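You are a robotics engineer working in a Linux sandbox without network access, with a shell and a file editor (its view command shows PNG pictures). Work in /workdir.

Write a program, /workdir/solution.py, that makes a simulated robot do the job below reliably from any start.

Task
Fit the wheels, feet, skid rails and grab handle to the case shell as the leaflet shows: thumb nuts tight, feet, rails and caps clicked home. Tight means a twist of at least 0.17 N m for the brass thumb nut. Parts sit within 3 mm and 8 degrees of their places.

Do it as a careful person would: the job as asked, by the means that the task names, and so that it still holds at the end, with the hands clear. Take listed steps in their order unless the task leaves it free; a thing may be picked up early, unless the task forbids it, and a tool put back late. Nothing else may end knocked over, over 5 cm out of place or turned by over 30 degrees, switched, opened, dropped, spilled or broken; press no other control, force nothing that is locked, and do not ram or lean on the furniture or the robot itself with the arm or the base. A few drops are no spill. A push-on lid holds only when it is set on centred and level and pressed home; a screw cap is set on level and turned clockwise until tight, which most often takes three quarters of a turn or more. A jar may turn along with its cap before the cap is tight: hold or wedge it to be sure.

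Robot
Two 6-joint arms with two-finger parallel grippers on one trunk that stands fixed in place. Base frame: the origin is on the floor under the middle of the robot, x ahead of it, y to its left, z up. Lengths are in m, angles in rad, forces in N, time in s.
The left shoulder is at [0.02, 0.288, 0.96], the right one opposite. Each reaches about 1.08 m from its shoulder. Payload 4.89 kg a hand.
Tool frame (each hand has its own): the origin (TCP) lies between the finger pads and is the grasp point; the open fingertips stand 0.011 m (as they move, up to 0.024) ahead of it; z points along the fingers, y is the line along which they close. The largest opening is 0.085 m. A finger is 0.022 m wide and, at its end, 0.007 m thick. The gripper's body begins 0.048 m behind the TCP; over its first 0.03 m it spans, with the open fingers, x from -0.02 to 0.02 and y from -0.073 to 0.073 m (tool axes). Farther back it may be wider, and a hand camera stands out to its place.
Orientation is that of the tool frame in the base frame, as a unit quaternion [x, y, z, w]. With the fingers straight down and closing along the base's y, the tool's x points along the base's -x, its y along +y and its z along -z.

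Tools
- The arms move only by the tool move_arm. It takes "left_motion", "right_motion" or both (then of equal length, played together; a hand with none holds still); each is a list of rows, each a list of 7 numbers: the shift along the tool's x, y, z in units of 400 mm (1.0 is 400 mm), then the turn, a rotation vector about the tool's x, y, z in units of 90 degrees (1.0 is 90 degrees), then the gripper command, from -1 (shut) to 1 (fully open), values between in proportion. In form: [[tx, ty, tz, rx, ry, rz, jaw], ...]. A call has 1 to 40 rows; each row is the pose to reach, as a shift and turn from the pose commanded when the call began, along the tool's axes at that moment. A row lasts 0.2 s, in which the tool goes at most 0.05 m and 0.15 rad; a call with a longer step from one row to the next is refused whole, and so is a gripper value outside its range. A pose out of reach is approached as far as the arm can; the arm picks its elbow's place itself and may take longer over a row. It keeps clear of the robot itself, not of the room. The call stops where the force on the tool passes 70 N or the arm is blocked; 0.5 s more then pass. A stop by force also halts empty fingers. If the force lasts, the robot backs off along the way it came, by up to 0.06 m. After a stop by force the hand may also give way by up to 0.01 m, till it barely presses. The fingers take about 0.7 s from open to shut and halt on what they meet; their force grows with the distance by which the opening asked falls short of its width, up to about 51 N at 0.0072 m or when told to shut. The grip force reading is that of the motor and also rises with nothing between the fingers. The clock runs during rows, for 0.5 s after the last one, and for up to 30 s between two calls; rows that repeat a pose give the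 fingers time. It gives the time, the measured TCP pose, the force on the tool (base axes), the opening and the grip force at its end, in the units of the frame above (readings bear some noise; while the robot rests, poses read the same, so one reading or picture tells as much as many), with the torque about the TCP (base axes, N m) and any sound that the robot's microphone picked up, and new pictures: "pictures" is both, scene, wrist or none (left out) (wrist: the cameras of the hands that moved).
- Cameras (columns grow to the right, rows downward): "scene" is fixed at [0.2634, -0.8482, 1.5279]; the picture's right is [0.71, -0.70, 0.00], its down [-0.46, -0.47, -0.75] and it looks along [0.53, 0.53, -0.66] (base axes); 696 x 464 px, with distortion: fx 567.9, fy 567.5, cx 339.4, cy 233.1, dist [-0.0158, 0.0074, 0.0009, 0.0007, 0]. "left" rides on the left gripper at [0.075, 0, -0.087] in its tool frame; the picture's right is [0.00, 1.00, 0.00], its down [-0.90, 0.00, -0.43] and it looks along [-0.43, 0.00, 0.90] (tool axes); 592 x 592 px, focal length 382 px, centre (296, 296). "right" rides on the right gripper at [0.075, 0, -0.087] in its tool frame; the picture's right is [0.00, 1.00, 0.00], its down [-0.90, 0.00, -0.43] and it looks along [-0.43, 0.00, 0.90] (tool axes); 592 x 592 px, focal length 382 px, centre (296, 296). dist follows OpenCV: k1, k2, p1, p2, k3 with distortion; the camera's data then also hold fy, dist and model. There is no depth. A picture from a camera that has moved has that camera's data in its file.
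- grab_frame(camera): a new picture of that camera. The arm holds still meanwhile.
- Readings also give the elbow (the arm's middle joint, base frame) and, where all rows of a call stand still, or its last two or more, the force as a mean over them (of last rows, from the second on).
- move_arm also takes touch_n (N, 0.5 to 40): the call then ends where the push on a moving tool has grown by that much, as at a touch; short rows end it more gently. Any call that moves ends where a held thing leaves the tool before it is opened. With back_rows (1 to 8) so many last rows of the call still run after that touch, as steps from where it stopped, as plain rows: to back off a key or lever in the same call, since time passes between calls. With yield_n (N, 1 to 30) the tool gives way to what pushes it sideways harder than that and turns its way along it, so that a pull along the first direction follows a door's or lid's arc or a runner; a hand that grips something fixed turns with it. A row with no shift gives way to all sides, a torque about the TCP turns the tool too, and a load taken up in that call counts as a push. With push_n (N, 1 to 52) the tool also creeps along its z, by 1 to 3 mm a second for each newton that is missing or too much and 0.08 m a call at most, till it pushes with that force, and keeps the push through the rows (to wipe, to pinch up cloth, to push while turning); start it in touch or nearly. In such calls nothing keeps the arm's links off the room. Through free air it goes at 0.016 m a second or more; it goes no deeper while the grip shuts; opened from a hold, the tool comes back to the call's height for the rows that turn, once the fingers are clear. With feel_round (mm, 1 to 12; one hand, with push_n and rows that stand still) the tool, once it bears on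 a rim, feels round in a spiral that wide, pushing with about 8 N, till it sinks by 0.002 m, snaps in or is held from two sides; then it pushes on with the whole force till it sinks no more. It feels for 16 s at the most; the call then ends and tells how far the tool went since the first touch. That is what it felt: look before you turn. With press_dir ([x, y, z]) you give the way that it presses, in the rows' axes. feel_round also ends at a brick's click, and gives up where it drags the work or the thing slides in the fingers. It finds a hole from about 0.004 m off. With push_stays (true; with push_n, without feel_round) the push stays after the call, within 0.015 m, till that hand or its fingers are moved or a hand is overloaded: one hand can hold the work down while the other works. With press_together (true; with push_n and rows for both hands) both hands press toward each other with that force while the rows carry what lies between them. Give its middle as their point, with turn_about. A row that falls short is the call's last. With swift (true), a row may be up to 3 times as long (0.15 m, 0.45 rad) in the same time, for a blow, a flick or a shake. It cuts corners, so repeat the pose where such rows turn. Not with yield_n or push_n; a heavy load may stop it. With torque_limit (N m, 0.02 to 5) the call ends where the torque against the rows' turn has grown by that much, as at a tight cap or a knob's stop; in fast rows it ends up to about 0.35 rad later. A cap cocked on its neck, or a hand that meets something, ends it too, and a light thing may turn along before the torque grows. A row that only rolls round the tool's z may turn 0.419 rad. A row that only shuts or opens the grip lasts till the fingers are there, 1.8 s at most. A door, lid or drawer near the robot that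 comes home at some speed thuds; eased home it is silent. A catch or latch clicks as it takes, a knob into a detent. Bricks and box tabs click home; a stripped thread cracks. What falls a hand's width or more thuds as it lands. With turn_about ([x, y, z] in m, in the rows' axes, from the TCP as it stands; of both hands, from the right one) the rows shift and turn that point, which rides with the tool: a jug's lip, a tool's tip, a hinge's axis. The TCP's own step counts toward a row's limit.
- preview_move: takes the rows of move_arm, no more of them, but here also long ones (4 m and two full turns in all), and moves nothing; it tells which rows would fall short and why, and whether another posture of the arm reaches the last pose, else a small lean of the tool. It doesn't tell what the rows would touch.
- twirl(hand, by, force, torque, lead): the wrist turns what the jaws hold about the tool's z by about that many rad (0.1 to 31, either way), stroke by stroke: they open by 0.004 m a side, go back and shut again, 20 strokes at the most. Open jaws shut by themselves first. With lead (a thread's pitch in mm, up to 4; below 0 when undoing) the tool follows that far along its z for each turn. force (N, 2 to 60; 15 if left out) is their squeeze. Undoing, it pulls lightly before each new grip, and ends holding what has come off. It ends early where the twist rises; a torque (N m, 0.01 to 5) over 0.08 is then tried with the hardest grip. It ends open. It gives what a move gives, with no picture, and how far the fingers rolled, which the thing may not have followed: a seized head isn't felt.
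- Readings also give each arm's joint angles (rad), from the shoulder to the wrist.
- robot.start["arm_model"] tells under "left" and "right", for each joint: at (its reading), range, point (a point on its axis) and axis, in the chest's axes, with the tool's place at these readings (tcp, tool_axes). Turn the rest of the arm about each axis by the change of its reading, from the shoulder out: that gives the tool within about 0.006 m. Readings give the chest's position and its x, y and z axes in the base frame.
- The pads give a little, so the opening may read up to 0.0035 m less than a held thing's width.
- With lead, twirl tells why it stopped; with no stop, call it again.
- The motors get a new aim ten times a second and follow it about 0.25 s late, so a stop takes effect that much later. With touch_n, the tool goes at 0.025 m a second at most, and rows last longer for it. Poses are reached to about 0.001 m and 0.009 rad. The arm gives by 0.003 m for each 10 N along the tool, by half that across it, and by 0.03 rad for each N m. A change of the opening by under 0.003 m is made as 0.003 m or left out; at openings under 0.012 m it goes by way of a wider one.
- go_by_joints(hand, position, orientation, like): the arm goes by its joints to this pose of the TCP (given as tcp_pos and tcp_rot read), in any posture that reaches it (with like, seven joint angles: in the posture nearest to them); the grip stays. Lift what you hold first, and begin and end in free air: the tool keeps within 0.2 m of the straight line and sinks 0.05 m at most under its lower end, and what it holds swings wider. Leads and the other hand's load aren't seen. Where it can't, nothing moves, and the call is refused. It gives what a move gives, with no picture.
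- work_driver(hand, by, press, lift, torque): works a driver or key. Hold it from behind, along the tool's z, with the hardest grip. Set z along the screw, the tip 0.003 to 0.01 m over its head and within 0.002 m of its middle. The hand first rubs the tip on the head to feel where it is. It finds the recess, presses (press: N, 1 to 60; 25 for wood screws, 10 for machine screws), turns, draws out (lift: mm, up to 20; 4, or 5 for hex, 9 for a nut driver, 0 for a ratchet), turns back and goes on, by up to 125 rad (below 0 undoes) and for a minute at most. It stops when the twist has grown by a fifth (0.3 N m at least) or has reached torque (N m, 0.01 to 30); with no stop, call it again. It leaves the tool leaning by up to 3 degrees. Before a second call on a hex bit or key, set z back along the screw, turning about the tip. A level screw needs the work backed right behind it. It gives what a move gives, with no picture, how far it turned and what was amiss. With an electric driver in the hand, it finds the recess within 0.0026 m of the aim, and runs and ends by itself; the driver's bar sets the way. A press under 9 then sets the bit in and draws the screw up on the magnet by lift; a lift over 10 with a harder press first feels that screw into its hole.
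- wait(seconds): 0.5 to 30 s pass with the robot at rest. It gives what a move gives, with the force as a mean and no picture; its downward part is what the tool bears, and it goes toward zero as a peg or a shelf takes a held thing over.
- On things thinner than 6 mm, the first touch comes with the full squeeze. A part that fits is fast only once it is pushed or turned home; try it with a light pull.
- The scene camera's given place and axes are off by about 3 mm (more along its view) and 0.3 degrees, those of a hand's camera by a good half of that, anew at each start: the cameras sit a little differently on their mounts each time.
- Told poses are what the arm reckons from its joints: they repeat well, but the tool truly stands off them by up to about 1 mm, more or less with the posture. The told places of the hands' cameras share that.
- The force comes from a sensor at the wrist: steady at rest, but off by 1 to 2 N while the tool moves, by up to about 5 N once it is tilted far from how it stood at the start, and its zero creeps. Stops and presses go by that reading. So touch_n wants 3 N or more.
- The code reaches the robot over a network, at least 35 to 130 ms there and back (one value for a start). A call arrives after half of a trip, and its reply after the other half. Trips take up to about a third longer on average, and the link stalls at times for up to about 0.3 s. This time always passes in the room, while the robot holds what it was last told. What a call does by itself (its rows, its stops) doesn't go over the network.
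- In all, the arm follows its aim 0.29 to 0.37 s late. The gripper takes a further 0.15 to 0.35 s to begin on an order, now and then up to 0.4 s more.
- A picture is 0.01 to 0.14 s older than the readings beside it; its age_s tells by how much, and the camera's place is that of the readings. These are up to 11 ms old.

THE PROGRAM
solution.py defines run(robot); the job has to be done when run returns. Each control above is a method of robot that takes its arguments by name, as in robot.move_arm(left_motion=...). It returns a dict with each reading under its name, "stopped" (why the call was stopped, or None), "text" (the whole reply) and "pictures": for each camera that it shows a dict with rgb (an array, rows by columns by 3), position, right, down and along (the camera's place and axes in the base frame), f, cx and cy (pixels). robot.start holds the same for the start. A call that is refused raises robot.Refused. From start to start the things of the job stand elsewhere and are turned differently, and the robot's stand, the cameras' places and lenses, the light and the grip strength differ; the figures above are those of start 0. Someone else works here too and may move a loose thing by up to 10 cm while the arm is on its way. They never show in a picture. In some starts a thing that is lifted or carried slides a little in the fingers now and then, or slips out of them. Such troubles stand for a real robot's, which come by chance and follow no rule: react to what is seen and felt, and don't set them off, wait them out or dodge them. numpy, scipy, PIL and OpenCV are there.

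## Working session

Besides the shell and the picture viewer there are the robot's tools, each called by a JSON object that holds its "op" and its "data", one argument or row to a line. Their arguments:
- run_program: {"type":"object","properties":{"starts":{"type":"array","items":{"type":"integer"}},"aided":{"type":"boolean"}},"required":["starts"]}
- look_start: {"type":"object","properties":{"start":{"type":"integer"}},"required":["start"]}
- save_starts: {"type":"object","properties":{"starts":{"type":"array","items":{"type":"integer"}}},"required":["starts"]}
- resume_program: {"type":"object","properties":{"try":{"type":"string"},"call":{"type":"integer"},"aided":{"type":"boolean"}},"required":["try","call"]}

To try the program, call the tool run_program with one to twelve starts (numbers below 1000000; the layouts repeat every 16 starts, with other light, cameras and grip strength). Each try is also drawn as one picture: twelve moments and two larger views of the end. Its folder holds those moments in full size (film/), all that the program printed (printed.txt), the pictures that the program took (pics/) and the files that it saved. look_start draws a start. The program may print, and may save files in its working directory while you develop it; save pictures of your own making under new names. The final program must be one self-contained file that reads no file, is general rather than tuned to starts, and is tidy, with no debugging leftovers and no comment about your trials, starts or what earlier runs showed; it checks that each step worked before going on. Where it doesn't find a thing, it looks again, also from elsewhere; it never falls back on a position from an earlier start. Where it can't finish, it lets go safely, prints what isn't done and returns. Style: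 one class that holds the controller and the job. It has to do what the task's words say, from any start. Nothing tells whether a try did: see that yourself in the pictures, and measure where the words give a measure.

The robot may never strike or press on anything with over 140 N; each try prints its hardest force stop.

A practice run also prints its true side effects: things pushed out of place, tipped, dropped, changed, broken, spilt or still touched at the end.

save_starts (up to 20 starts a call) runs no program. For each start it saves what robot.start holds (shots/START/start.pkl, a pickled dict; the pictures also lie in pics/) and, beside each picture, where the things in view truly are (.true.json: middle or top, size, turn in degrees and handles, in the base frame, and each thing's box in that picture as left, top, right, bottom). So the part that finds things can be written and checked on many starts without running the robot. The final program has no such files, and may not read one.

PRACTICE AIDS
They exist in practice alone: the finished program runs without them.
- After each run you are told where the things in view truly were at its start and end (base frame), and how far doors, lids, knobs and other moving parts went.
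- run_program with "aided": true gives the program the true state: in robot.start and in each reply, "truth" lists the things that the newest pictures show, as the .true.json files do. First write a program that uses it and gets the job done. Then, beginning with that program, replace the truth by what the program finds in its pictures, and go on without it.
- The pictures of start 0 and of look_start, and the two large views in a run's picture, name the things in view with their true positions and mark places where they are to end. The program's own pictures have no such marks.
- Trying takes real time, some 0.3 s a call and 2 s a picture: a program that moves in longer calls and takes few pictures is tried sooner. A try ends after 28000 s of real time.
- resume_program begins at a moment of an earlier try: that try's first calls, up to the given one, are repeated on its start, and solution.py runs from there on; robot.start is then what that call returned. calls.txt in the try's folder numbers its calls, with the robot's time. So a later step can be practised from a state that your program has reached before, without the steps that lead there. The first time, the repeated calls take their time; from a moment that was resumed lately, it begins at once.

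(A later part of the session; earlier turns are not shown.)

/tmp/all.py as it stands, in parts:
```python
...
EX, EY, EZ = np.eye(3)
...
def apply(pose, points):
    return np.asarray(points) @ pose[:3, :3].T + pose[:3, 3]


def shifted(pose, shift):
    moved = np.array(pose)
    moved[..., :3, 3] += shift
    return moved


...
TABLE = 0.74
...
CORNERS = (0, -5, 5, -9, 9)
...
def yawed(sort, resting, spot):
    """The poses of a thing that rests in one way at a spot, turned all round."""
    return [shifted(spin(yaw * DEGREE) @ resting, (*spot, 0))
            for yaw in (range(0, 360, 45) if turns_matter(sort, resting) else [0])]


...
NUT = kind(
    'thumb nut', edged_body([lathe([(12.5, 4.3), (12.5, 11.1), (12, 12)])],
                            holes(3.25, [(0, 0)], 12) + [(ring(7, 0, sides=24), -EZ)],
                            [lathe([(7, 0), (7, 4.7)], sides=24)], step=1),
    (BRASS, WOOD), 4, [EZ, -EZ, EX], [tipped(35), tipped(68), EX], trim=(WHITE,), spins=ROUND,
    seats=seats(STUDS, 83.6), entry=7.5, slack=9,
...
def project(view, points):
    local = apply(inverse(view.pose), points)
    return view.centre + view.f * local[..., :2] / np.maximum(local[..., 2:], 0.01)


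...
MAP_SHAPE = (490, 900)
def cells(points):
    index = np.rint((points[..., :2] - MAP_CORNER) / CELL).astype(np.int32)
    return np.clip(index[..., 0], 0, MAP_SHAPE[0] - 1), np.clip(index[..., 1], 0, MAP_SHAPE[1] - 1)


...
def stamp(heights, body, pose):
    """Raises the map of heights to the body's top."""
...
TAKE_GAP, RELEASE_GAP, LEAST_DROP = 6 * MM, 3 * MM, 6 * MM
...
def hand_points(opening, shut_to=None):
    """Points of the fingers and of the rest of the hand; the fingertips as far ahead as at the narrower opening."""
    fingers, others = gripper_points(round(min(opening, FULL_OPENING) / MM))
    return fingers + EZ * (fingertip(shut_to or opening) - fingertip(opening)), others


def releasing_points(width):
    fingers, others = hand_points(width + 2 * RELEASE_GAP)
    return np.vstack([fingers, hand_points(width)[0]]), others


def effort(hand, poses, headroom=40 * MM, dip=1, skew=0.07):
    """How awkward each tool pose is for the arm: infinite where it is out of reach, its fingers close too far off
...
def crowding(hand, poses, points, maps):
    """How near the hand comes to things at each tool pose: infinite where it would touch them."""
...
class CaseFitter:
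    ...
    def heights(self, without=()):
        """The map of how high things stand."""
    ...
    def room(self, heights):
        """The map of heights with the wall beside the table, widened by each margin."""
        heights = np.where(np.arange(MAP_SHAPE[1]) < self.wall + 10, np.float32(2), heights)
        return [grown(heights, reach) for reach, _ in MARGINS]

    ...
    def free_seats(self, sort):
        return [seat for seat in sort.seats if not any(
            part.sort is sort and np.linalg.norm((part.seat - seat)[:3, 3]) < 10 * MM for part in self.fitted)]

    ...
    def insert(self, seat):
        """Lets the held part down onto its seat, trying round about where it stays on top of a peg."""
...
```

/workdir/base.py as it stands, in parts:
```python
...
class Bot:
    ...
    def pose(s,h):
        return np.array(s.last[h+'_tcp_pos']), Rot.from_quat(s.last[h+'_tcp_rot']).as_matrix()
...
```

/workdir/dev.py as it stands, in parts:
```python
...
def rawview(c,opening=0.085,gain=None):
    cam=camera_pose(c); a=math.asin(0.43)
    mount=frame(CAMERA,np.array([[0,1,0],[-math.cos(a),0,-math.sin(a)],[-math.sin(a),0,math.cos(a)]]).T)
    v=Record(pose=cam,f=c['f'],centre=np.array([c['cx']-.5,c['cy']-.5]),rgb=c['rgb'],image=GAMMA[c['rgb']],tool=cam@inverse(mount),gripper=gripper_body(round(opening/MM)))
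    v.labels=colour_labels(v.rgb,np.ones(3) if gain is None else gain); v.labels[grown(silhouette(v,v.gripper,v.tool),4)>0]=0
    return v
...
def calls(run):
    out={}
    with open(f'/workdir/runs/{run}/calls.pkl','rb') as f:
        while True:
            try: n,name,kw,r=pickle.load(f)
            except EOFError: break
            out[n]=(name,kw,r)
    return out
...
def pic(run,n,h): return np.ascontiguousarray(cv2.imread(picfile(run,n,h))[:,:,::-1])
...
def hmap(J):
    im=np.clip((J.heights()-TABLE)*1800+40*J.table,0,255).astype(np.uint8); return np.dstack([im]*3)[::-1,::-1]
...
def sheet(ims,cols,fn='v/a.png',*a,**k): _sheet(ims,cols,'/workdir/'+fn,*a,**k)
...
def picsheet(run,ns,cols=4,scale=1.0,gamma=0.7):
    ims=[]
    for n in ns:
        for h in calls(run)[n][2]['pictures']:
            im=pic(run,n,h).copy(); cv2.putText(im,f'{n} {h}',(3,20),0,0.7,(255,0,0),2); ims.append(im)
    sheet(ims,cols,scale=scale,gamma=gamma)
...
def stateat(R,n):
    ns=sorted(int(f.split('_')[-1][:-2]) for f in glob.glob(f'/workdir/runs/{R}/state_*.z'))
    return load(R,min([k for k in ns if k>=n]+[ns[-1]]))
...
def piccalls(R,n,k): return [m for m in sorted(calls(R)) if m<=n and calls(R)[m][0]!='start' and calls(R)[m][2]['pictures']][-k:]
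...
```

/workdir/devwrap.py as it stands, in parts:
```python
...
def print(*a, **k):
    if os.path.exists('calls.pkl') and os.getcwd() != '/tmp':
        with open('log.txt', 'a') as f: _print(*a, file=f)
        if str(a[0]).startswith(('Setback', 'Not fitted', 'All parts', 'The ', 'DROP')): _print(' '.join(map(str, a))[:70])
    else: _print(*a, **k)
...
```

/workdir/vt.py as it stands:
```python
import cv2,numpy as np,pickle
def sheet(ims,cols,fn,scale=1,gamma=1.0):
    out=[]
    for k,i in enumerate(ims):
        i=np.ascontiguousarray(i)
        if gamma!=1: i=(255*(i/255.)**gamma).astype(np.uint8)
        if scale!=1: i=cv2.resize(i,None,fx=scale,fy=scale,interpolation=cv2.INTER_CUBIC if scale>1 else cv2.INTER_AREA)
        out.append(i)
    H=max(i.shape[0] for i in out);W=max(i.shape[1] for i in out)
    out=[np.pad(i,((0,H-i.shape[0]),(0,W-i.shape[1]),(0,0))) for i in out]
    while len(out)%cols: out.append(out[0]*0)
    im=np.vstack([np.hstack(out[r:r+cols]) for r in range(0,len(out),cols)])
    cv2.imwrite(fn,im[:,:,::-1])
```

View /workdir/v/a.png

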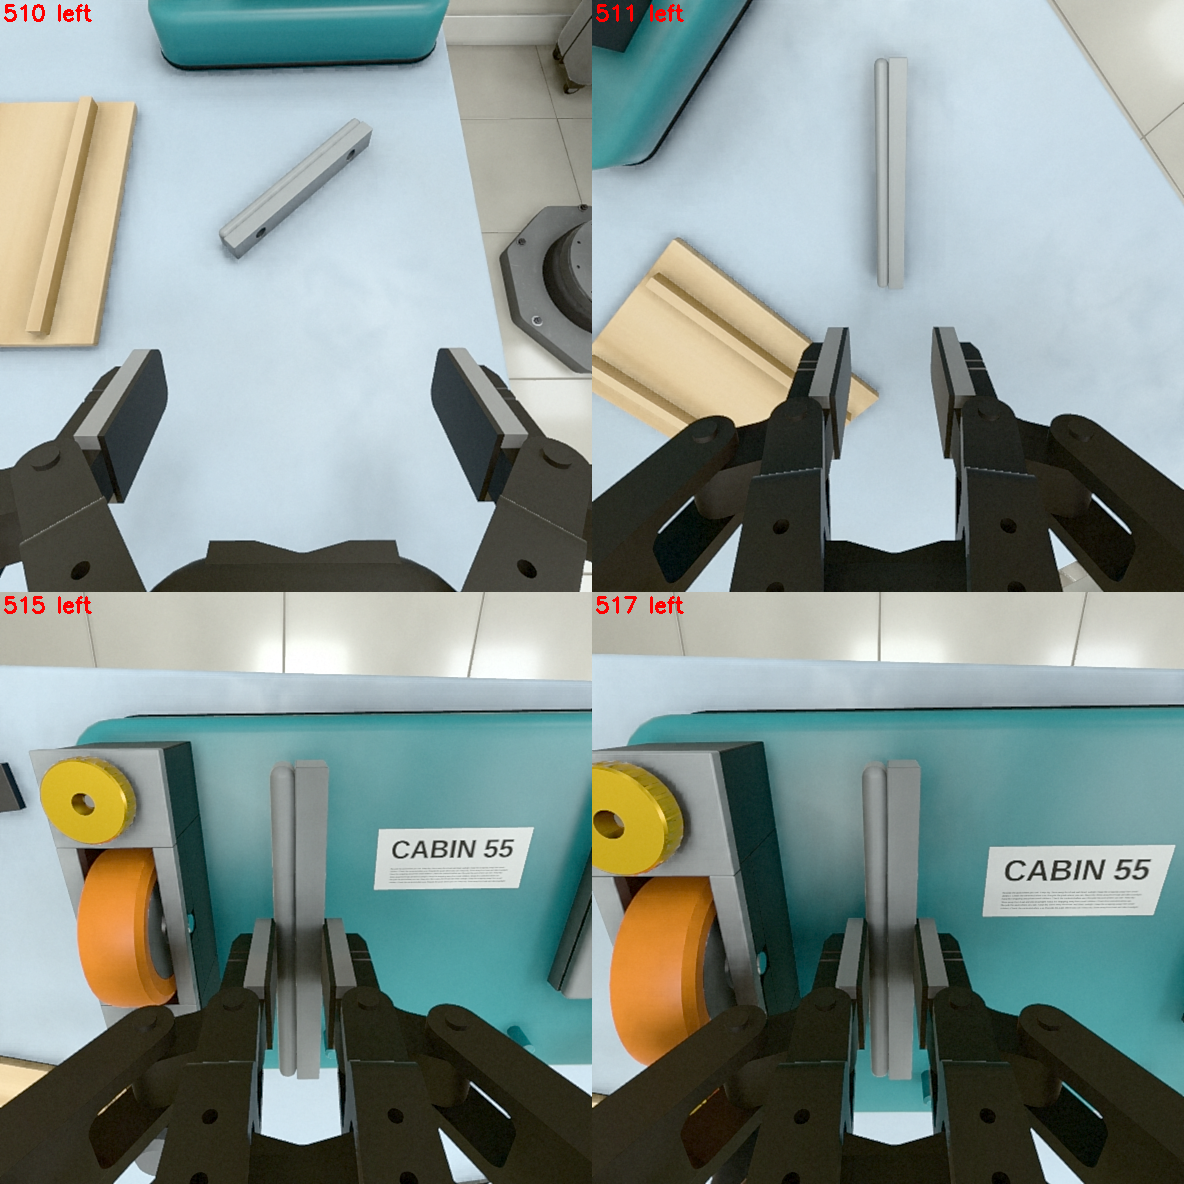

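```bash
cd /workdir && grep -H "] identify rail" runs/02[0-4]*/log.txt runs/02[0-3]*/printed.txt 2>/dev/null | cut -c1-170 | awk '!s[$1$2]++' | head -60
```

```text
runs/023_start39/log.txt:[166 680s] identify rail [1.2  0.36 0.79] [0.]
runs/023_start39/log.txt:[185 760s] identify rail [1.22 0.33 0.79] [0.]
runs/023_start39/log.txt:[217 897s] identify rail [1.2  0.36 0.79] [0.]
runs/023_start39/log.txt:[237 980s] identify rail [ 1.2  -0.62  0.79] [0.]
runs/023_start39/log.txt:[255 1054s] identify rail [1.2  0.35 0.79] [0.]
runs/023_start39/log.txt:[263 1080s] identify rail [ 1.18 -0.61  0.79] [0.]
runs/023_start39/log.txt:[280 1149s] identify rail [1.18 0.36 0.79] [0.]
runs/023_start39/log.txt:[310 1281s] identify rail [1.2  0.35 0.79] [0.]
runs/023_start39/log.txt:[341 1416s] identify rail [1.21 0.35 0.79] [0.]
runs/023_start39/log.txt:[360 1494s] identify rail [1.21 0.35 0.79] [0.]
runs/023_start39/log.txt:[390 1629s] identify rail [1.16 0.35 0.79] [0.]
runs/023_start39/log.txt:[410 1710s] identify rail [ 1.2  -0.6   0.79] [0.]
runs/023_start39/log.txt:[418 1736s] identify rail [1.2  0.32 0.79] [0.]
runs/023_start39/log.txt:[449 1867s] identify rail [1.18 0.35 0.79] [0.]
runs/023_start39/log.txt:[480 2003s] identify rail [ 1.17 -0.61  0.79] [0.]
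runs/023_start39/log.txt:[486 2026s] identify rail [1.18 0.33 0.79] [0.]
runs/023_start39/log.txt:[517 2162s] identify rail [ 1.2  -0.62  0.79] [0.]
runs/023_start41/log.txt:[79 298s] identify rail [0.76 0.51 0.75] [0.] 0.83/0.85[-0. -0.  1.] 0.84/0.82[ 1.  -0.   0.1] 0.78/0.77[ 1. -0. -0.] 0.76/0.71[ 0. -0. -1.] 0.53
runs/023_start42/log.txt:[93 377s] identify rail [1.19 0.46 0.79] [0.]
runs/023_start42/log.txt:[111 454s] identify rail [1.15 0.48 0.79] [0.]
runs/023_start42/log.txt:[165 687s] identify rail [1.18 0.45 0.79] [0.]
runs/023_start42/log.txt:[207 871s] identify rail [1.19 0.46 0.79] [0.]
runs/023_start42/log.txt:[237 1005s] identify rail [1.14 0.48 0.79] [0.]
runs/023_start42/log.txt:[291 1244s] identify rail [1.16 0.44 0.79] [0.]
runs/023_start42/log.txt:[345 1483s] identify rail [1.17 0.44 0.79] [0.]
runs/023_start47/log.txt:[133 518s] identify rail [0.66 0.29 0.75] [0.] 0.80/0.79[-0.1 -0.   1. ] 0.75/0.71[ 1. -0. -0.] 0.76/0.68[ 1.  -0.   0.1] 0.65/0.63[-0.1 -0.   1.
runs/023_start47/log.txt:[146 560s] identify rail [0.66 0.29 0.75] [0.] 0.79/0.81[-0.  0.  1.] 0.77/0.75[ 1.  -0.  -0.1] 0.70/0.69[ 0.2  0.  -1. ] 0.74/0.67[ 1.  -0.   0.
runs/023_start47/log.txt:[159 603s] identify rail [0.66 0.29 0.75] [0.] 0.78/0.78[-0. -0.  1.] 0.75/0.75[ 1.  -0.   0.3] 0.73/0.73[ 1. -0. -0.] 0.72/0.71[ 0.2 -0.  -1. ] 
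runs/023_start47/log.txt:[172 646s] identify rail [0.66 0.29 0.75] [0.] 0.82/0.81[-0.1 -0.   1. ] 0.71/0.65[ 1.   0.  -0.1] 0.73/0.64[ 0.1 -0.  -1. ] 0.63/0.62[-0.1  0.  
runs/023_start47/log.txt:[185 688s] identify rail [0.66 0.29 0.75] [0.] 0.80/0.81[-0.1 -0.   1. ] 0.81/0.77[ 1.   0.  -0.1] 0.73/0.65[ 0.1 -0.  -1. ] 0.64/0.64[-0.1 -0.  
runs/023_start47/log.txt:[198 731s] identify rail [0.66 0.29 0.75] [0.] 0.79/0.79[-0.1 -0.   1. ] 0.81/0.77[ 1.   0.  -0.1] 0.74/0.64[ 1.  -0.   0.1] 0.66/0.62[ 1.   0.  
runs/024_start49/log.txt:[498 1472s] identify rail [1.04 0.25 0.75] => 0.85/0.82 [-0.14  0.08  0.99] | 0.70/0.63[ 0.4 -0.1  0.9] 0.86/0.61[-1.   0.1 -0.1]
runs/024_start49/log.txt:[510 1523s] identify rail [0.78 0.21 0.75] => 0.74/0.76 [ 0. -0.  1.] | 0.72/0.56[-1. -0.  0.] 0.72/0.55[-1. -0. -0.]
runs/024_start49/log.txt:[599 1673s] identify rail [0.78 0.22 0.75] => 0.75/0.72 [-0.  0.  1.] | 0.75/0.58[-1.  0. -0.] 0.75/0.58[-1.  0. -0.]
runs/024_start49/log.txt:[703 1883s] identify rail [0.78 0.22 0.75] => 0.80/0.77 [-0.  0.  1.] | 0.78/0.60[-1.  0. -0.] 0.78/0.60[ 1. -0. -0.]
runs/024_start49/log.txt:[808 2099s] identify rail [0.78 0.22 0.75] => 0.80/0.77 [-0.  0.  1.] | 0.77/0.61[ 1. -0. -0.] 0.77/0.61[-1.  0. -0.]
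runs/024_start49/log.txt:[911 2310s] identify rail [0.78 0.22 0.75] => 0.81/0.78 [-0.  0.  1.] | 0.78/0.62[ 1. -0. -0.] 0.78/0.62[-1.  0. -0.]
runs/024_start49/log.txt:[1014 2520s] identify rail [0.78 0.22 0.75] => 0.80/0.77 [-0.  0.  1.] | 0.76/0.62[ 1. -0. -0.] 0.76/0.62[-1.  0. -0.]
runs/024_start49/log.txt:[1117 2727s] identify rail [0.78 0.22 0.75] => 0.79/0.76 [-0.  0.  1.] | 0.77/0.60[ 1. -0. -0.] 0.76/0.60[-1.  0. -0.]
runs/024_start49/log.txt:[1220 2937s] identify rail [0.78 0.22 0.75] => 0.79/0.76 [-0.  0.  1.] | 0.77/0.61[ 1. -0. -0.] 0.77/0.61[-1.  0. -0.]
runs/024_start49/log.txt:[1323 3147s] identify rail [0.78 0.22 0.75] => 0.77/0.74 [-0.  0.  1.] | 0.76/0.59[-1. -0. -0.] 0.76/0.59[-1. -0. -0.]
runs/024_start49/log.txt:[1426 3358s] identify rail [0.78 0.22 0.75] => 0.81/0.78 [-0.  0.  1.] | 0.76/0.61[-1.  0. -0.] 0.76/0.61[-1.  0. -0.]
runs/024_start49/log.txt:[1529 3567s] identify rail [0.78 0.22 0.75] => 0.80/0.77 [-0.  0.  1.] | 0.77/0.62[-1.  0. -0.] 0.77/0.62[-1.  0. -0.]
runs/024_start49/log.txt:[1632 3778s] identify rail [0.78 0.22 0.75] => 0.80/0.77 [-0.  0.  1.] | 0.77/0.62[-1.  0. -0.] 0.77/0.62[-1.  0. -0.]
runs/024_start49/log.txt:[1735 3987s] identify rail [0.78 0.22 0.75] => 0.80/0.77 [-0.  0.  1.] | 0.77/0.61[-1.  0. -0.] 0.77/0.61[-1.  0. -0.]
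runs/024_start49/log.txt:[1839 4199s] identify rail [0.78 0.22 0.75] => 0.83/0.80 [-0.  0.  1.] | 0.78/0.62[-1.  0. -0.] 0.78/0.62[ 1. -0. -0.]
runs/024_start49/log.txt:[1942 4409s] identify rail [0.78 0.22 0.75] => 0.80/0.77 [-0.  0.  1.] | 0.77/0.60[ 1. -0. -0.] 0.76/0.60[-1.  0. -0.]
runs/024_start49/log.txt:[2048 4625s] identify rail [0.78 0.22 0.75] => 0.79/0.76 [-0.  0.  1.] | 0.78/0.61[ 1. -0. -0.] 0.78/0.61[-1.  0. -0.]
runs/024_start49/log.txt:[2153 4839s] identify rail [0.78 0.22 0.75] => 0.79/0.76 [-0.  0.  1.] | 0.76/0.60[-1. -0. -0.] 0.76/0.60[-1. -0. -0.]
runs/024_start49/log.txt:[2192 5012s] identify rail [ 0.76 -0.09  0.79] => 0.81/0.78 [-0. -0.  1.] | 0.79/0.59[1. 0. 0.] 0.79/0.59[1. 0. 0.]
runs/024_start49/log.txt:[2281 5160s] identify rail [ 0.78 -0.54  0.75] => 0.74/0.76 [-0.  0.  1.] | 0.79/0.59[-1.  0.  0.] 0.79/0.59[-1.  0.  0.]
runs/024_start49/log.txt:[2384 5370s] identify rail [ 0.78 -0.54  0.75] => 0.73/0.75 [-0.  0.  1.] | 0.67/0.62[-0.3  0.   0.9] 0.62/0.56[0.4 0.  0.9]
runs/024_start50/log.txt:[366 1205s] identify rail [0.72 0.33 0.75] => 0.84/0.86 [ 0. -0.  1.] | 0.71/0.56[ 0.7 -0.   0.7] 0.77/0.55[ 1. -0.  0.]
```

```bash
cd /workdir && python - <<'E'
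from dev import *
ims=[]
def crop(R,n,point,half=130):
    r=calls(R)[n][2]; h=list(r['pictures'])[0]; p=dict(r['pictures'][h]); p['rgb']=pic(R,n,h)
    v=rawview(p); c=project(v,np.array(point)); lo=np.clip(c-half,0,592-2*half).astype(int)
    im=p['rgb'][lo[1]:lo[1]+2*half,lo[0]:lo[0]+2*half].copy()
    im=cv2.resize(im,None,fx=1.25,fy=1.25,interpolation=cv2.INTER_CUBIC)
    cv2.putText(im,f'{R} {n}',(3,14),0,0.5,(255,0,0),1); ims.append(im)
for R,n,pt in [('023_start41',79,(0.76,.51,.75)),('023_start47',133,(.66,.29,.75)),('024_start49',498,(1.04,.25,.75)),('024_start49',510,(.78,.21,.75)),('024_start49',2192,(.76,-.09,.79)),('024_start50',366,(.72,.33,.75))]:
    for m in piccalls(R,n,3): crop(R,m,pt)
sheet(ims,6,gamma=1)
E
```

```text
(no output)
```

View /workdir/v/a.png

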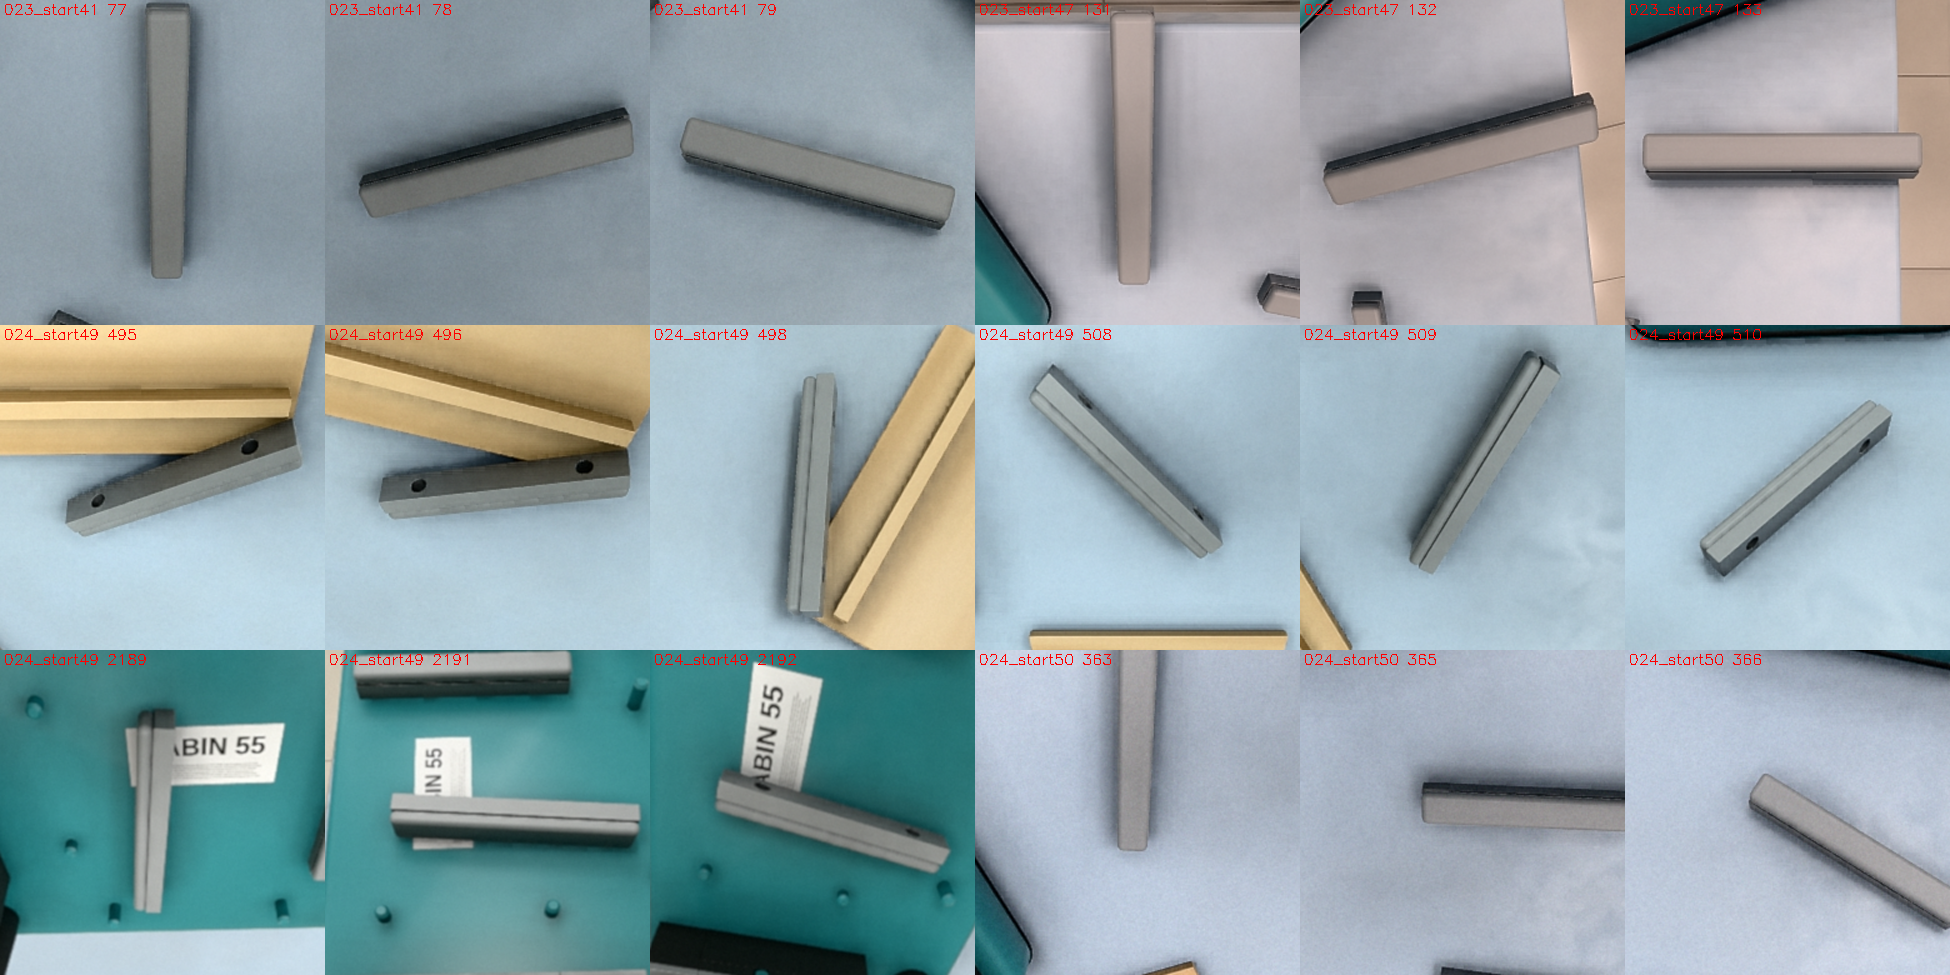

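```bash
cd /workdir && for s in 50 52 53; do echo "== $s"; grep -E "Setback|identify thumb|shift|set down|plan thumb|===== thumb" runs/024_start$s/log.txt | cut -c1-170 | awk '{k=$0; sub(/^\[[0-9]+ [0-9]+s\] /,"",k); k=substr(k,1,28); c[k]++; if(c[k]<=4) print}' ; done
```

```text
== 50
[115 368s] plan thumb nut right 0.0 lean 0.0
Setback: a part slipped from the right hand
[138 467s] identify thumb nut [ 0.92 -0.46  0.75] => 0.84/0.84 [-0.  0. -1.] | 0.83/0.76[ 0. -0.  1.] 0.83/0.76[ 0. -0.  1.]
[138 467s] plan thumb nut right 0.0 lean 0.0
[189 614s] ===== thumb nut
[189 614s] plan thumb nut left 0.0 lean 0.0
[246 775s] ===== thumb nut
[246 775s] plan thumb nut right 0.055 lean 0.0
[299 924s] ===== thumb nut
[299 924s] shift thumb nut right 0.267 from [-0.  0. -1.] to [-0.  0. -1.] tilt 0.0
[308 960s] set down thumb nut [ 0.82 -0.48  0.75] [-0.  0. -1.] -1.101 -0.068
[314 976s] identify thumb nut [ 0.82 -0.48  0.75] => 0.83/0.83 [-0.  0. -1.] | 0.82/0.75[-0.  0.  1.] 0.82/0.75[ 0. -0.  1.]
[314 976s] shift thumb nut right 0.267 from [-0. -0. -1.] to [-0.  0. -1.] tilt 0.0
[322 1018s] set down thumb nut [ 0.82 -0.48  0.75] [-0.  0. -1.] -0.897 -0.443
[328 1035s] identify thumb nut [ 0.82 -0.48  0.75] => 0.83/0.83 [-0. -0. -1.] | 0.81/0.75[-0. -0.  1.] 0.81/0.75[0. 0. 1.]
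[328 1035s] shift thumb nut right 0.267 from [-0. -0. -1.] to [-0.  0. -1.] tilt 0.0
[336 1076s] set down thumb nut [ 0.82 -0.48  0.75] [-0.  0. -1.] -1.014 -0.372
[342 1092s] identify thumb nut [ 0.82 -0.48  0.75] => 0.81/0.81 [ 0.  0. -1.] | 0.79/0.73[ 0. -0.  1.] 0.79/0.73[-0.  0.  1.]
[342 1092s] shift thumb nut right 0.267 from [ 0.  0. -1.] to [ 0. -0. -1.] tilt 0.0
Setback: a part slipped from the right hand
[371 1238s] identify thumb nut [ 0.82 -0.49  0.75] => 0.83/0.83 [-0. -0. -1.] | 0.82/0.76[-0.  0.  1.] 0.82/0.76[ 0. -0.  1.]
[379 1281s] set down thumb nut [ 0.82 -0.5   0.75] [-0.  0. -1.] -0.406 0.098
[567 2058s] shift thumb nut right 3.456 from [-0. -0. -1.] to [1. 0. 0.] tilt 40.0
[576 2106s] set down thumb nut [ 0.76 -0.49  0.75] [1. 0. 0.] 5.398 5.012
[581 2123s] identify thumb nut [ 0.76 -0.5   0.75] => 0.85/0.85 [-0.87  0.5  -0.  ] | 0.55/0.57[0. 0. 1.] 0.60/0.55[-0.6  0.1  0.8]
[581 2123s] shift thumb nut right 2.892 from [-1.  0. -0.] to [0. 0. 1.] tilt 35.0
[589 2153s] set down thumb nut [ 0.66 -0.22  0.74] [0. 0. 1.] 6.35 6.582
[594 2172s] identify thumb nut [ 0.66 -0.22  0.75] => 0.88/0.90 [0. 0. 1.] | 0.78/0.70[-0.  0. -1.] 0.78/0.70[-0.  0. -1.]
== 52
[26 105s] shift thumb nut right 0.0 from [ 0. -0.  1.] to [0. 0. 1.] tilt 0.0
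[34 137s] set down thumb nut [ 0.82 -0.61  0.74] [0. 0. 1.] -1.5 0.231
[40 152s] identify thumb nut [ 0.82 -0.61  0.75] => 0.88/0.90 [-0. -0.  1.] | 0.76/0.70[-0. -0. -1.] 0.76/0.70[ 0.  0. -1.]
[120 388s] plan thumb nut right 0.0 lean 0.0
Setback: a part slipped from the right hand
[143 483s] identify thumb nut [ 0.77 -0.31  0.75] => 0.79/0.77 [ 0.  0. -1.] | 0.82/0.73[0. 0. 1.] 0.82/0.73[0. 0. 1.]
[143 483s] plan thumb nut right 0.0 lean 0.0
[195 632s] ===== thumb nut
[195 632s] plan thumb nut right 0.0 lean 0.0
Setback: a part slipped from the right hand
[218 725s] identify thumb nut [ 0.72 -0.27  0.76] => 0.79/0.79 [-1. -0.  0.] | 0.54/0.56[-0. -0.  1.] 0.54/0.54[-0. -0. -1.]
[218 725s] plan thumb nut right 0.101 lean 0.0
[271 874s] ===== thumb nut
[271 874s] shift thumb nut right 1.511 from [1. 0. 0.] to [0.57 0.   0.82] tilt 15.0
[280 926s] set down thumb nut [ 0.7  -0.45  0.74] [0.57 0.   0.82] -0.621 0.273
[285 944s] identify thumb nut [ 0.7  -0.45  0.75] => 0.85/0.87 [-0.  0.  1.] | 0.74/0.67[-0. -0. -1.] 0.73/0.66[ 0. -0. -1.]
[285 944s] plan thumb nut right 0.0 lean 0.0
[337 1099s] ===== thumb nut
[337 1099s] shift cap right 0.0 from [-0. -0.  1.] to [0. 0. 1.] tilt 0.0
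[346 1150s] set down cap [ 0.82 -0.61  0.74] [0. 0. 1.] -1.5 -0.01
Setback: no way to bring the thumb nut to its seat
Setback: no way to bring the thumb nut to its seat
Setback: no way to bring the thumb nut to its seat
Setback: no way to bring the thumb nut to its seat
== 53
Setback: a part slipped from the left hand
[64 256s] shift thumb nut right 0.0 from [-0.  0.  1.] to [0. 0. 1.] tilt 0.0
[74 294s] set down thumb nut [ 0.71 -0.51  0.74] [0. 0. 1.] -1.5 0.061
[80 311s] identify thumb nut [ 0.71 -0.51  0.75] => 0.89/0.91 [ 0. -0.  1.] | 0.79/0.72[-0. -0. -1.] 0.79/0.72[ 0.  0. -1.]
[80 311s] shift cap right 0.0 from [ 0. -0.  1.] to [0. 0. 1.] tilt 0.0
[88 342s] set down cap [ 0.78 -0.59  0.74] [0. 0. 1.] -1.5 0.451
[159 535s] plan thumb nut right 0.0 lean 0.0
[211 681s] ===== thumb nut
[211 681s] plan thumb nut right 0.017 lean 0.0
[266 819s] ===== thumb nut
[266 819s] shift thumb nut right 2.588 from [-0. -0.  1.] to [0. 0. 1.] tilt 40.0
[279 866s] set down thumb nut [0.7  0.19 0.74] [0. 0. 1.] -0.248 0.321
[287 898s] identify thumb nut [0.7  0.19 0.75] => 0.83/0.85 [ 0. -0.  1.] | 0.71/0.65[ 0.  0. -1.] 0.71/0.65[-0. -0. -1.]
[287 898s] plan thumb nut left 0.0 lean 0.0
Setback: a part slipped from the left hand
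[311 999s] identify thumb nut [0.76 0.2  0.75] => 0.74/0.71 [ 0.  0. -1.] | 0.77/0.67[-0. -0.  1.] 0.77/0.67[-0. -0.  1.]
[311 999s] shift thumb nut right 0.787 from [-0.  0.  1.] to [0. 0. 1.] tilt 20.0
[322 1048s] set down thumb nut [0.68 0.18 0.74] [0. 0. 1.] 0.114 0.665
[329 1076s] identify thumb nut [0.68 0.18 0.75] => 0.82/0.84 [-0. -0.  1.] | 0.71/0.64[ 0.1  0.  -1. ] 0.71/0.64[-0.1 -0.  -1. ]
[329 1076s] plan thumb nut left 0.0 lean 0.0
[384 1229s] ===== thumb nut
Setback: no way to bring the thumb nut to its seat
Setback: no way to bring the thumb nut to its seat
Setback: no way to bring the thumb nut to its seat
Setback: no way to bring the thumb nut to its seat
```

```bash
cd /workdir && ls runs/024_start52 | tr '\n' ' '; cat > t3.py <<'E'
from dev import *
J=stateat('024_start52',360); J.dev=J.dev_fit=lambda *a:None
part=[p for p in J.loose if p.sort is NUT][0]; print(part.pose)
maps=J.room(J.heights([part])); own=np.zeros(MAP_SHAPE,np.float32); stamp(own,NUT.body,part.pose); maps0=[np.maximum(m,own) for m in maps]
pinch=NUT.grips[1]; spins=np.array(NUT.spins)
pts=hand_points(pinch.width+2*TAKE_GAP,pinch.width); rel=releasing_points(pinch.width)
keys=list(product(range(0,360,5),(5,3,1.5),CORNERS,(1,-1)))
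tg=np.vstack([shifted(p,EZ*LEAST_DROP)@spins for p in yawed(NUT,NUT.stages[3],part.pose[:2,3])])
ok={};ok2={}
for k,h in zip(keys,pinch.holds):
    T=part.pose@spins@h; e=effort('right',T,skew=0.5); f=np.isfinite(e)
    if f.any():
        c=crowding('right',T[f],pts,maps0)
        if np.isfinite(c).any(): ok[k]=(np.isfinite(c).sum(),round(T[0][2,0],2))
    T=tg@h; e=effort('right',T); f=np.isfinite(e)
    if f.any():
        c=crowding('right',T[f],rel,maps)
        if np.isfinite(c).any(): ok2[k]=np.isfinite(c).sum()
for a in range(0,360,5):
    A=[(k[1:],v) for k,v in ok.items() if k[0]==a]; B=[(k[1:],v) for k,v in ok2.items() if k[0]==a]
    if A or B: print(a,len(A),A[:4] if len(A)<7 else '',' | ',len(B),B[:3] if len(B)<7 else '')
sheet([hmap(J)],1)
E
python t3.py
```

```text
calls.pkl calls.txt film film.png fits.pkl log.txt pics printed.txt solution.py state_107.z state_12.z state_120.z state_143.z state_195.z state_218.z state_26.z state_271.z state_337.z state_365.z state_377.z state_389.z state_401.z state_413.z state_425.z state_437.z state_449.z state_461.z state_473.z state_485.z state_497.z state_509.z state_521.z state_533.z state_545.z state_64.z state_80.z state_93.z [[ 0.69  0.72  0.    0.77]
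 [ 0.72 -0.69 -0.   -0.31]
 [ 0.    0.   -1.    0.75]
 [ 0.    0.    0.    1.  ]]
30 0 []  |  13 
35 0 []  |  23 
40 0 []  |  28 
45 0 []  |  28 
50 0 []  |  30 
55 0 []  |  30 
60 0 []  |  30 
65 0 []  |  30 
70 0 []  |  30 
75 0 []  |  30 
80 0 []  |  30 
85 0 []  |  30 
90 0 []  |  30 
95 0 []  |  30 
100 0 []  |  30 
105 0 []  |  30 
110 0 []  |  30 
115 0 []  |  30 
120 0 []  |  30 
125 0 []  |  30 
130 0 []  |  30 
135 0 []  |  28 
140 0 []  |  28 
145 0 []  |  23 
150 0 []  |  13 
210 0 []  |  13 
215 0 []  |  23 
220 0 []  |  28 
225 0 []  |  28 
230 0 []  |  30 
235 0 []  |  30 
240 0 []  |  30 
245 0 []  |  30 
250 0 []  |  30 
255 0 []  |  30 
260 0 []  |  30 
265 0 []  |  30 
270 0 []  |  30 
275 0 []  |  30 
280 0 []  |  30 
285 0 []  |  30 
290 0 []  |  30 
295 0 []  |  30 
300 0 []  |  30 
305 0 []  |  30 
310 0 []  |  30 
315 0 []  |  28 
320 0 []  |  28 
325 0 []  |  23 
330 0 []  |  13 
```

```bash
cd /workdir && cat > t4.py <<'E'
from dev import *
ims=[]
for R,n in (('024_start52',360),('024_start53',400),('024_start50',320)):
    J=stateat(R,n); im=hmap(J).copy()
    for p in J.loose:
        if p.sort is NUT:
            r,c=cells(p.pose[:3,3]); cv2.circle(im,(int(MAP_SHAPE[1]-1-c),int(MAP_SHAPE[0]-1-r)),9,(255,0,0),1); print(R,p.pose[:3,3],p.pose[2,:3],[ (J.shell.pose@s)[:3,3] for s in J.free_seats(NUT)])
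    ims.append(im[60:420,100:850])
sheet(ims,2,gamma=1)
E
python t4.py
```

```text
024_start52 [ 0.77 -0.31  0.75] [ 0.  0. -1.] [array([0.8 , 0.08, 0.82])]
024_start53 [0.76 0.21 0.75] [ 0.  0. -1.] [array([0.81, 0.06, 0.82])]
024_start50 [ 0.82 -0.49  0.75] [-0. -0. -1.] [array([0.79, 0.2 , 0.82])]
```

View /workdir/v/a.png

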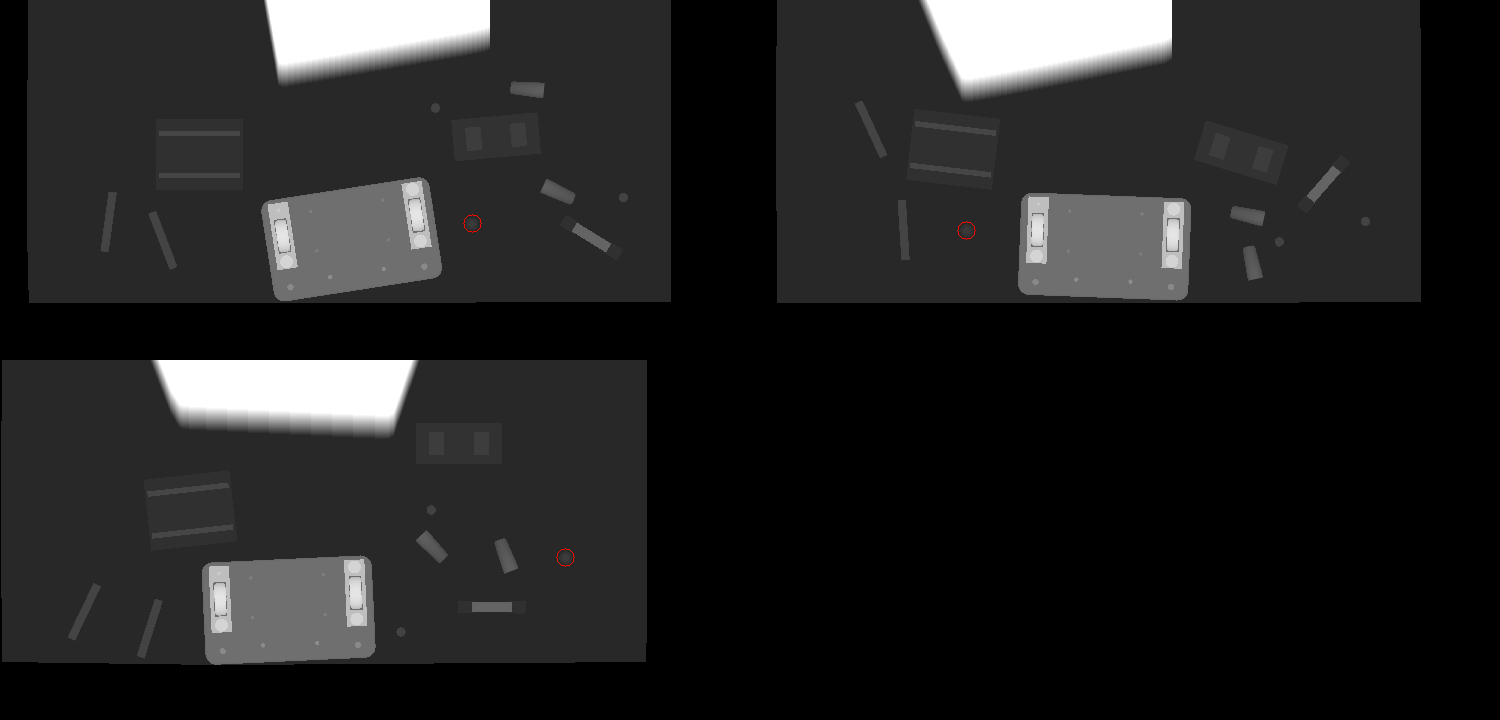

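```bash
cd /workdir && cat > t4.py <<'E'
from dev import *
for R,n in (('024_start52',360),('024_start53',400),('024_start50',320),('024_start50',570)):
    J=stateat(R,n)
    for p in J.loose:
        print(R,p.sort.name,(apply(p.pose,p.sort.body.vertices)[:,2].min()-TABLE)*1000,p.pose[2,:3])
E
python t4.py | grep -v "rail\|handle\|foot"; grep -E "(seen|near|gripped|in hand) thumb" runs/024_start50/log.txt | tail -12; python - <<'E'
import sys; sys.path.insert(0,'/workdir')
from dev import *
R='024_start50'
picsheet(R,[n for n in range(567,595) if calls(R)[n][2]['pictures']],cols=5,scale=0.66)
E
```

```text
024_start52 cap 7.417944036802737e-08 [0. 0. 1.]
024_start52 thumb nut -1.767938271895586 [ 0.  0. -1.]
024_start52 cap 0.07948672211910424 [ 0. -0.  1.]
024_start53 cap 8.122478245553566e-07 [ 0. -0.  1.]
024_start53 cap 0.043271641464892596 [-0. -0.  1.]
024_start53 thumb nut -2.0350064120080447 [ 0.  0. -1.]
024_start50 cap 2.553257605342196e-07 [ 0. -0.  1.]
024_start50 cap 5.89204574019675e-07 [ 0. -0.  1.]
024_start50 thumb nut -0.7323423911174132 [-0. -0. -1.]
024_start50 cap 2.553257605342196e-07 [ 0. -0.  1.]
024_start50 cap 5.89204574019675e-07 [ 0. -0.  1.]
024_start50 thumb nut -0.7323423911174132 [-0. -0. -1.]
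[555 2028s] seen thumb nut e0.65 c0.96 [ 0.5  -0.05  0.  ] [-0.   -0.    0.04] 
[556 2030s] near thumb nut e0.74 c0.99 [ 0.03 -0.05  0.  ] [-0.   -0.    0.01] 
[558 2035s] gripped thumb nut e0.67 c0.96 [ 0.25 -0.26  0.44] [-0.17 -0.73 -0.16] open 24.0
[559 2038s] in hand thumb nut e0.70 c0.98 [-0.   -0.17  0.07] [-0.04 -0.38 -0.01] open 24.0
[569 2083s] seen thumb nut e0.65 c0.95 [ 0.58 -0.31  0.  ] [0.   0.   0.03] 
[570 2087s] near thumb nut e0.67 c0.96 [-0.16 -0.16  0.  ] [-0.   -0.   -0.01] 
[572 2092s] gripped thumb nut e0.72 c0.98 [-0.07 -0.22  0.98] [-1.5  -1.68 -1.07] open 23.6
[574 2103s] in hand thumb nut e0.78 c0.98 [-0.12 -0.34  0.33] [-0.22  0.22 -0.  ] open 23.6
[582 2134s] seen thumb nut e0.72 c0.89 [ 0.11 -0.12 -0.  ] [ 0.   -0.    0.03] 
[583 2138s] near thumb nut e0.66 c1.00 [0.33 0.62 0.  ] [-0.    0.    0.09] 
[585 2142s] gripped thumb nut e0.86 c0.97 [-0.5  -0.99  0.94] [ 0.26 -0.3  -0.14] open 24.8
[587 2150s] in hand thumb nut e0.90 c0.97 [0.74 0.19 0.4 ] [ 0.01  1.17 -0.  ] open 24.8
```

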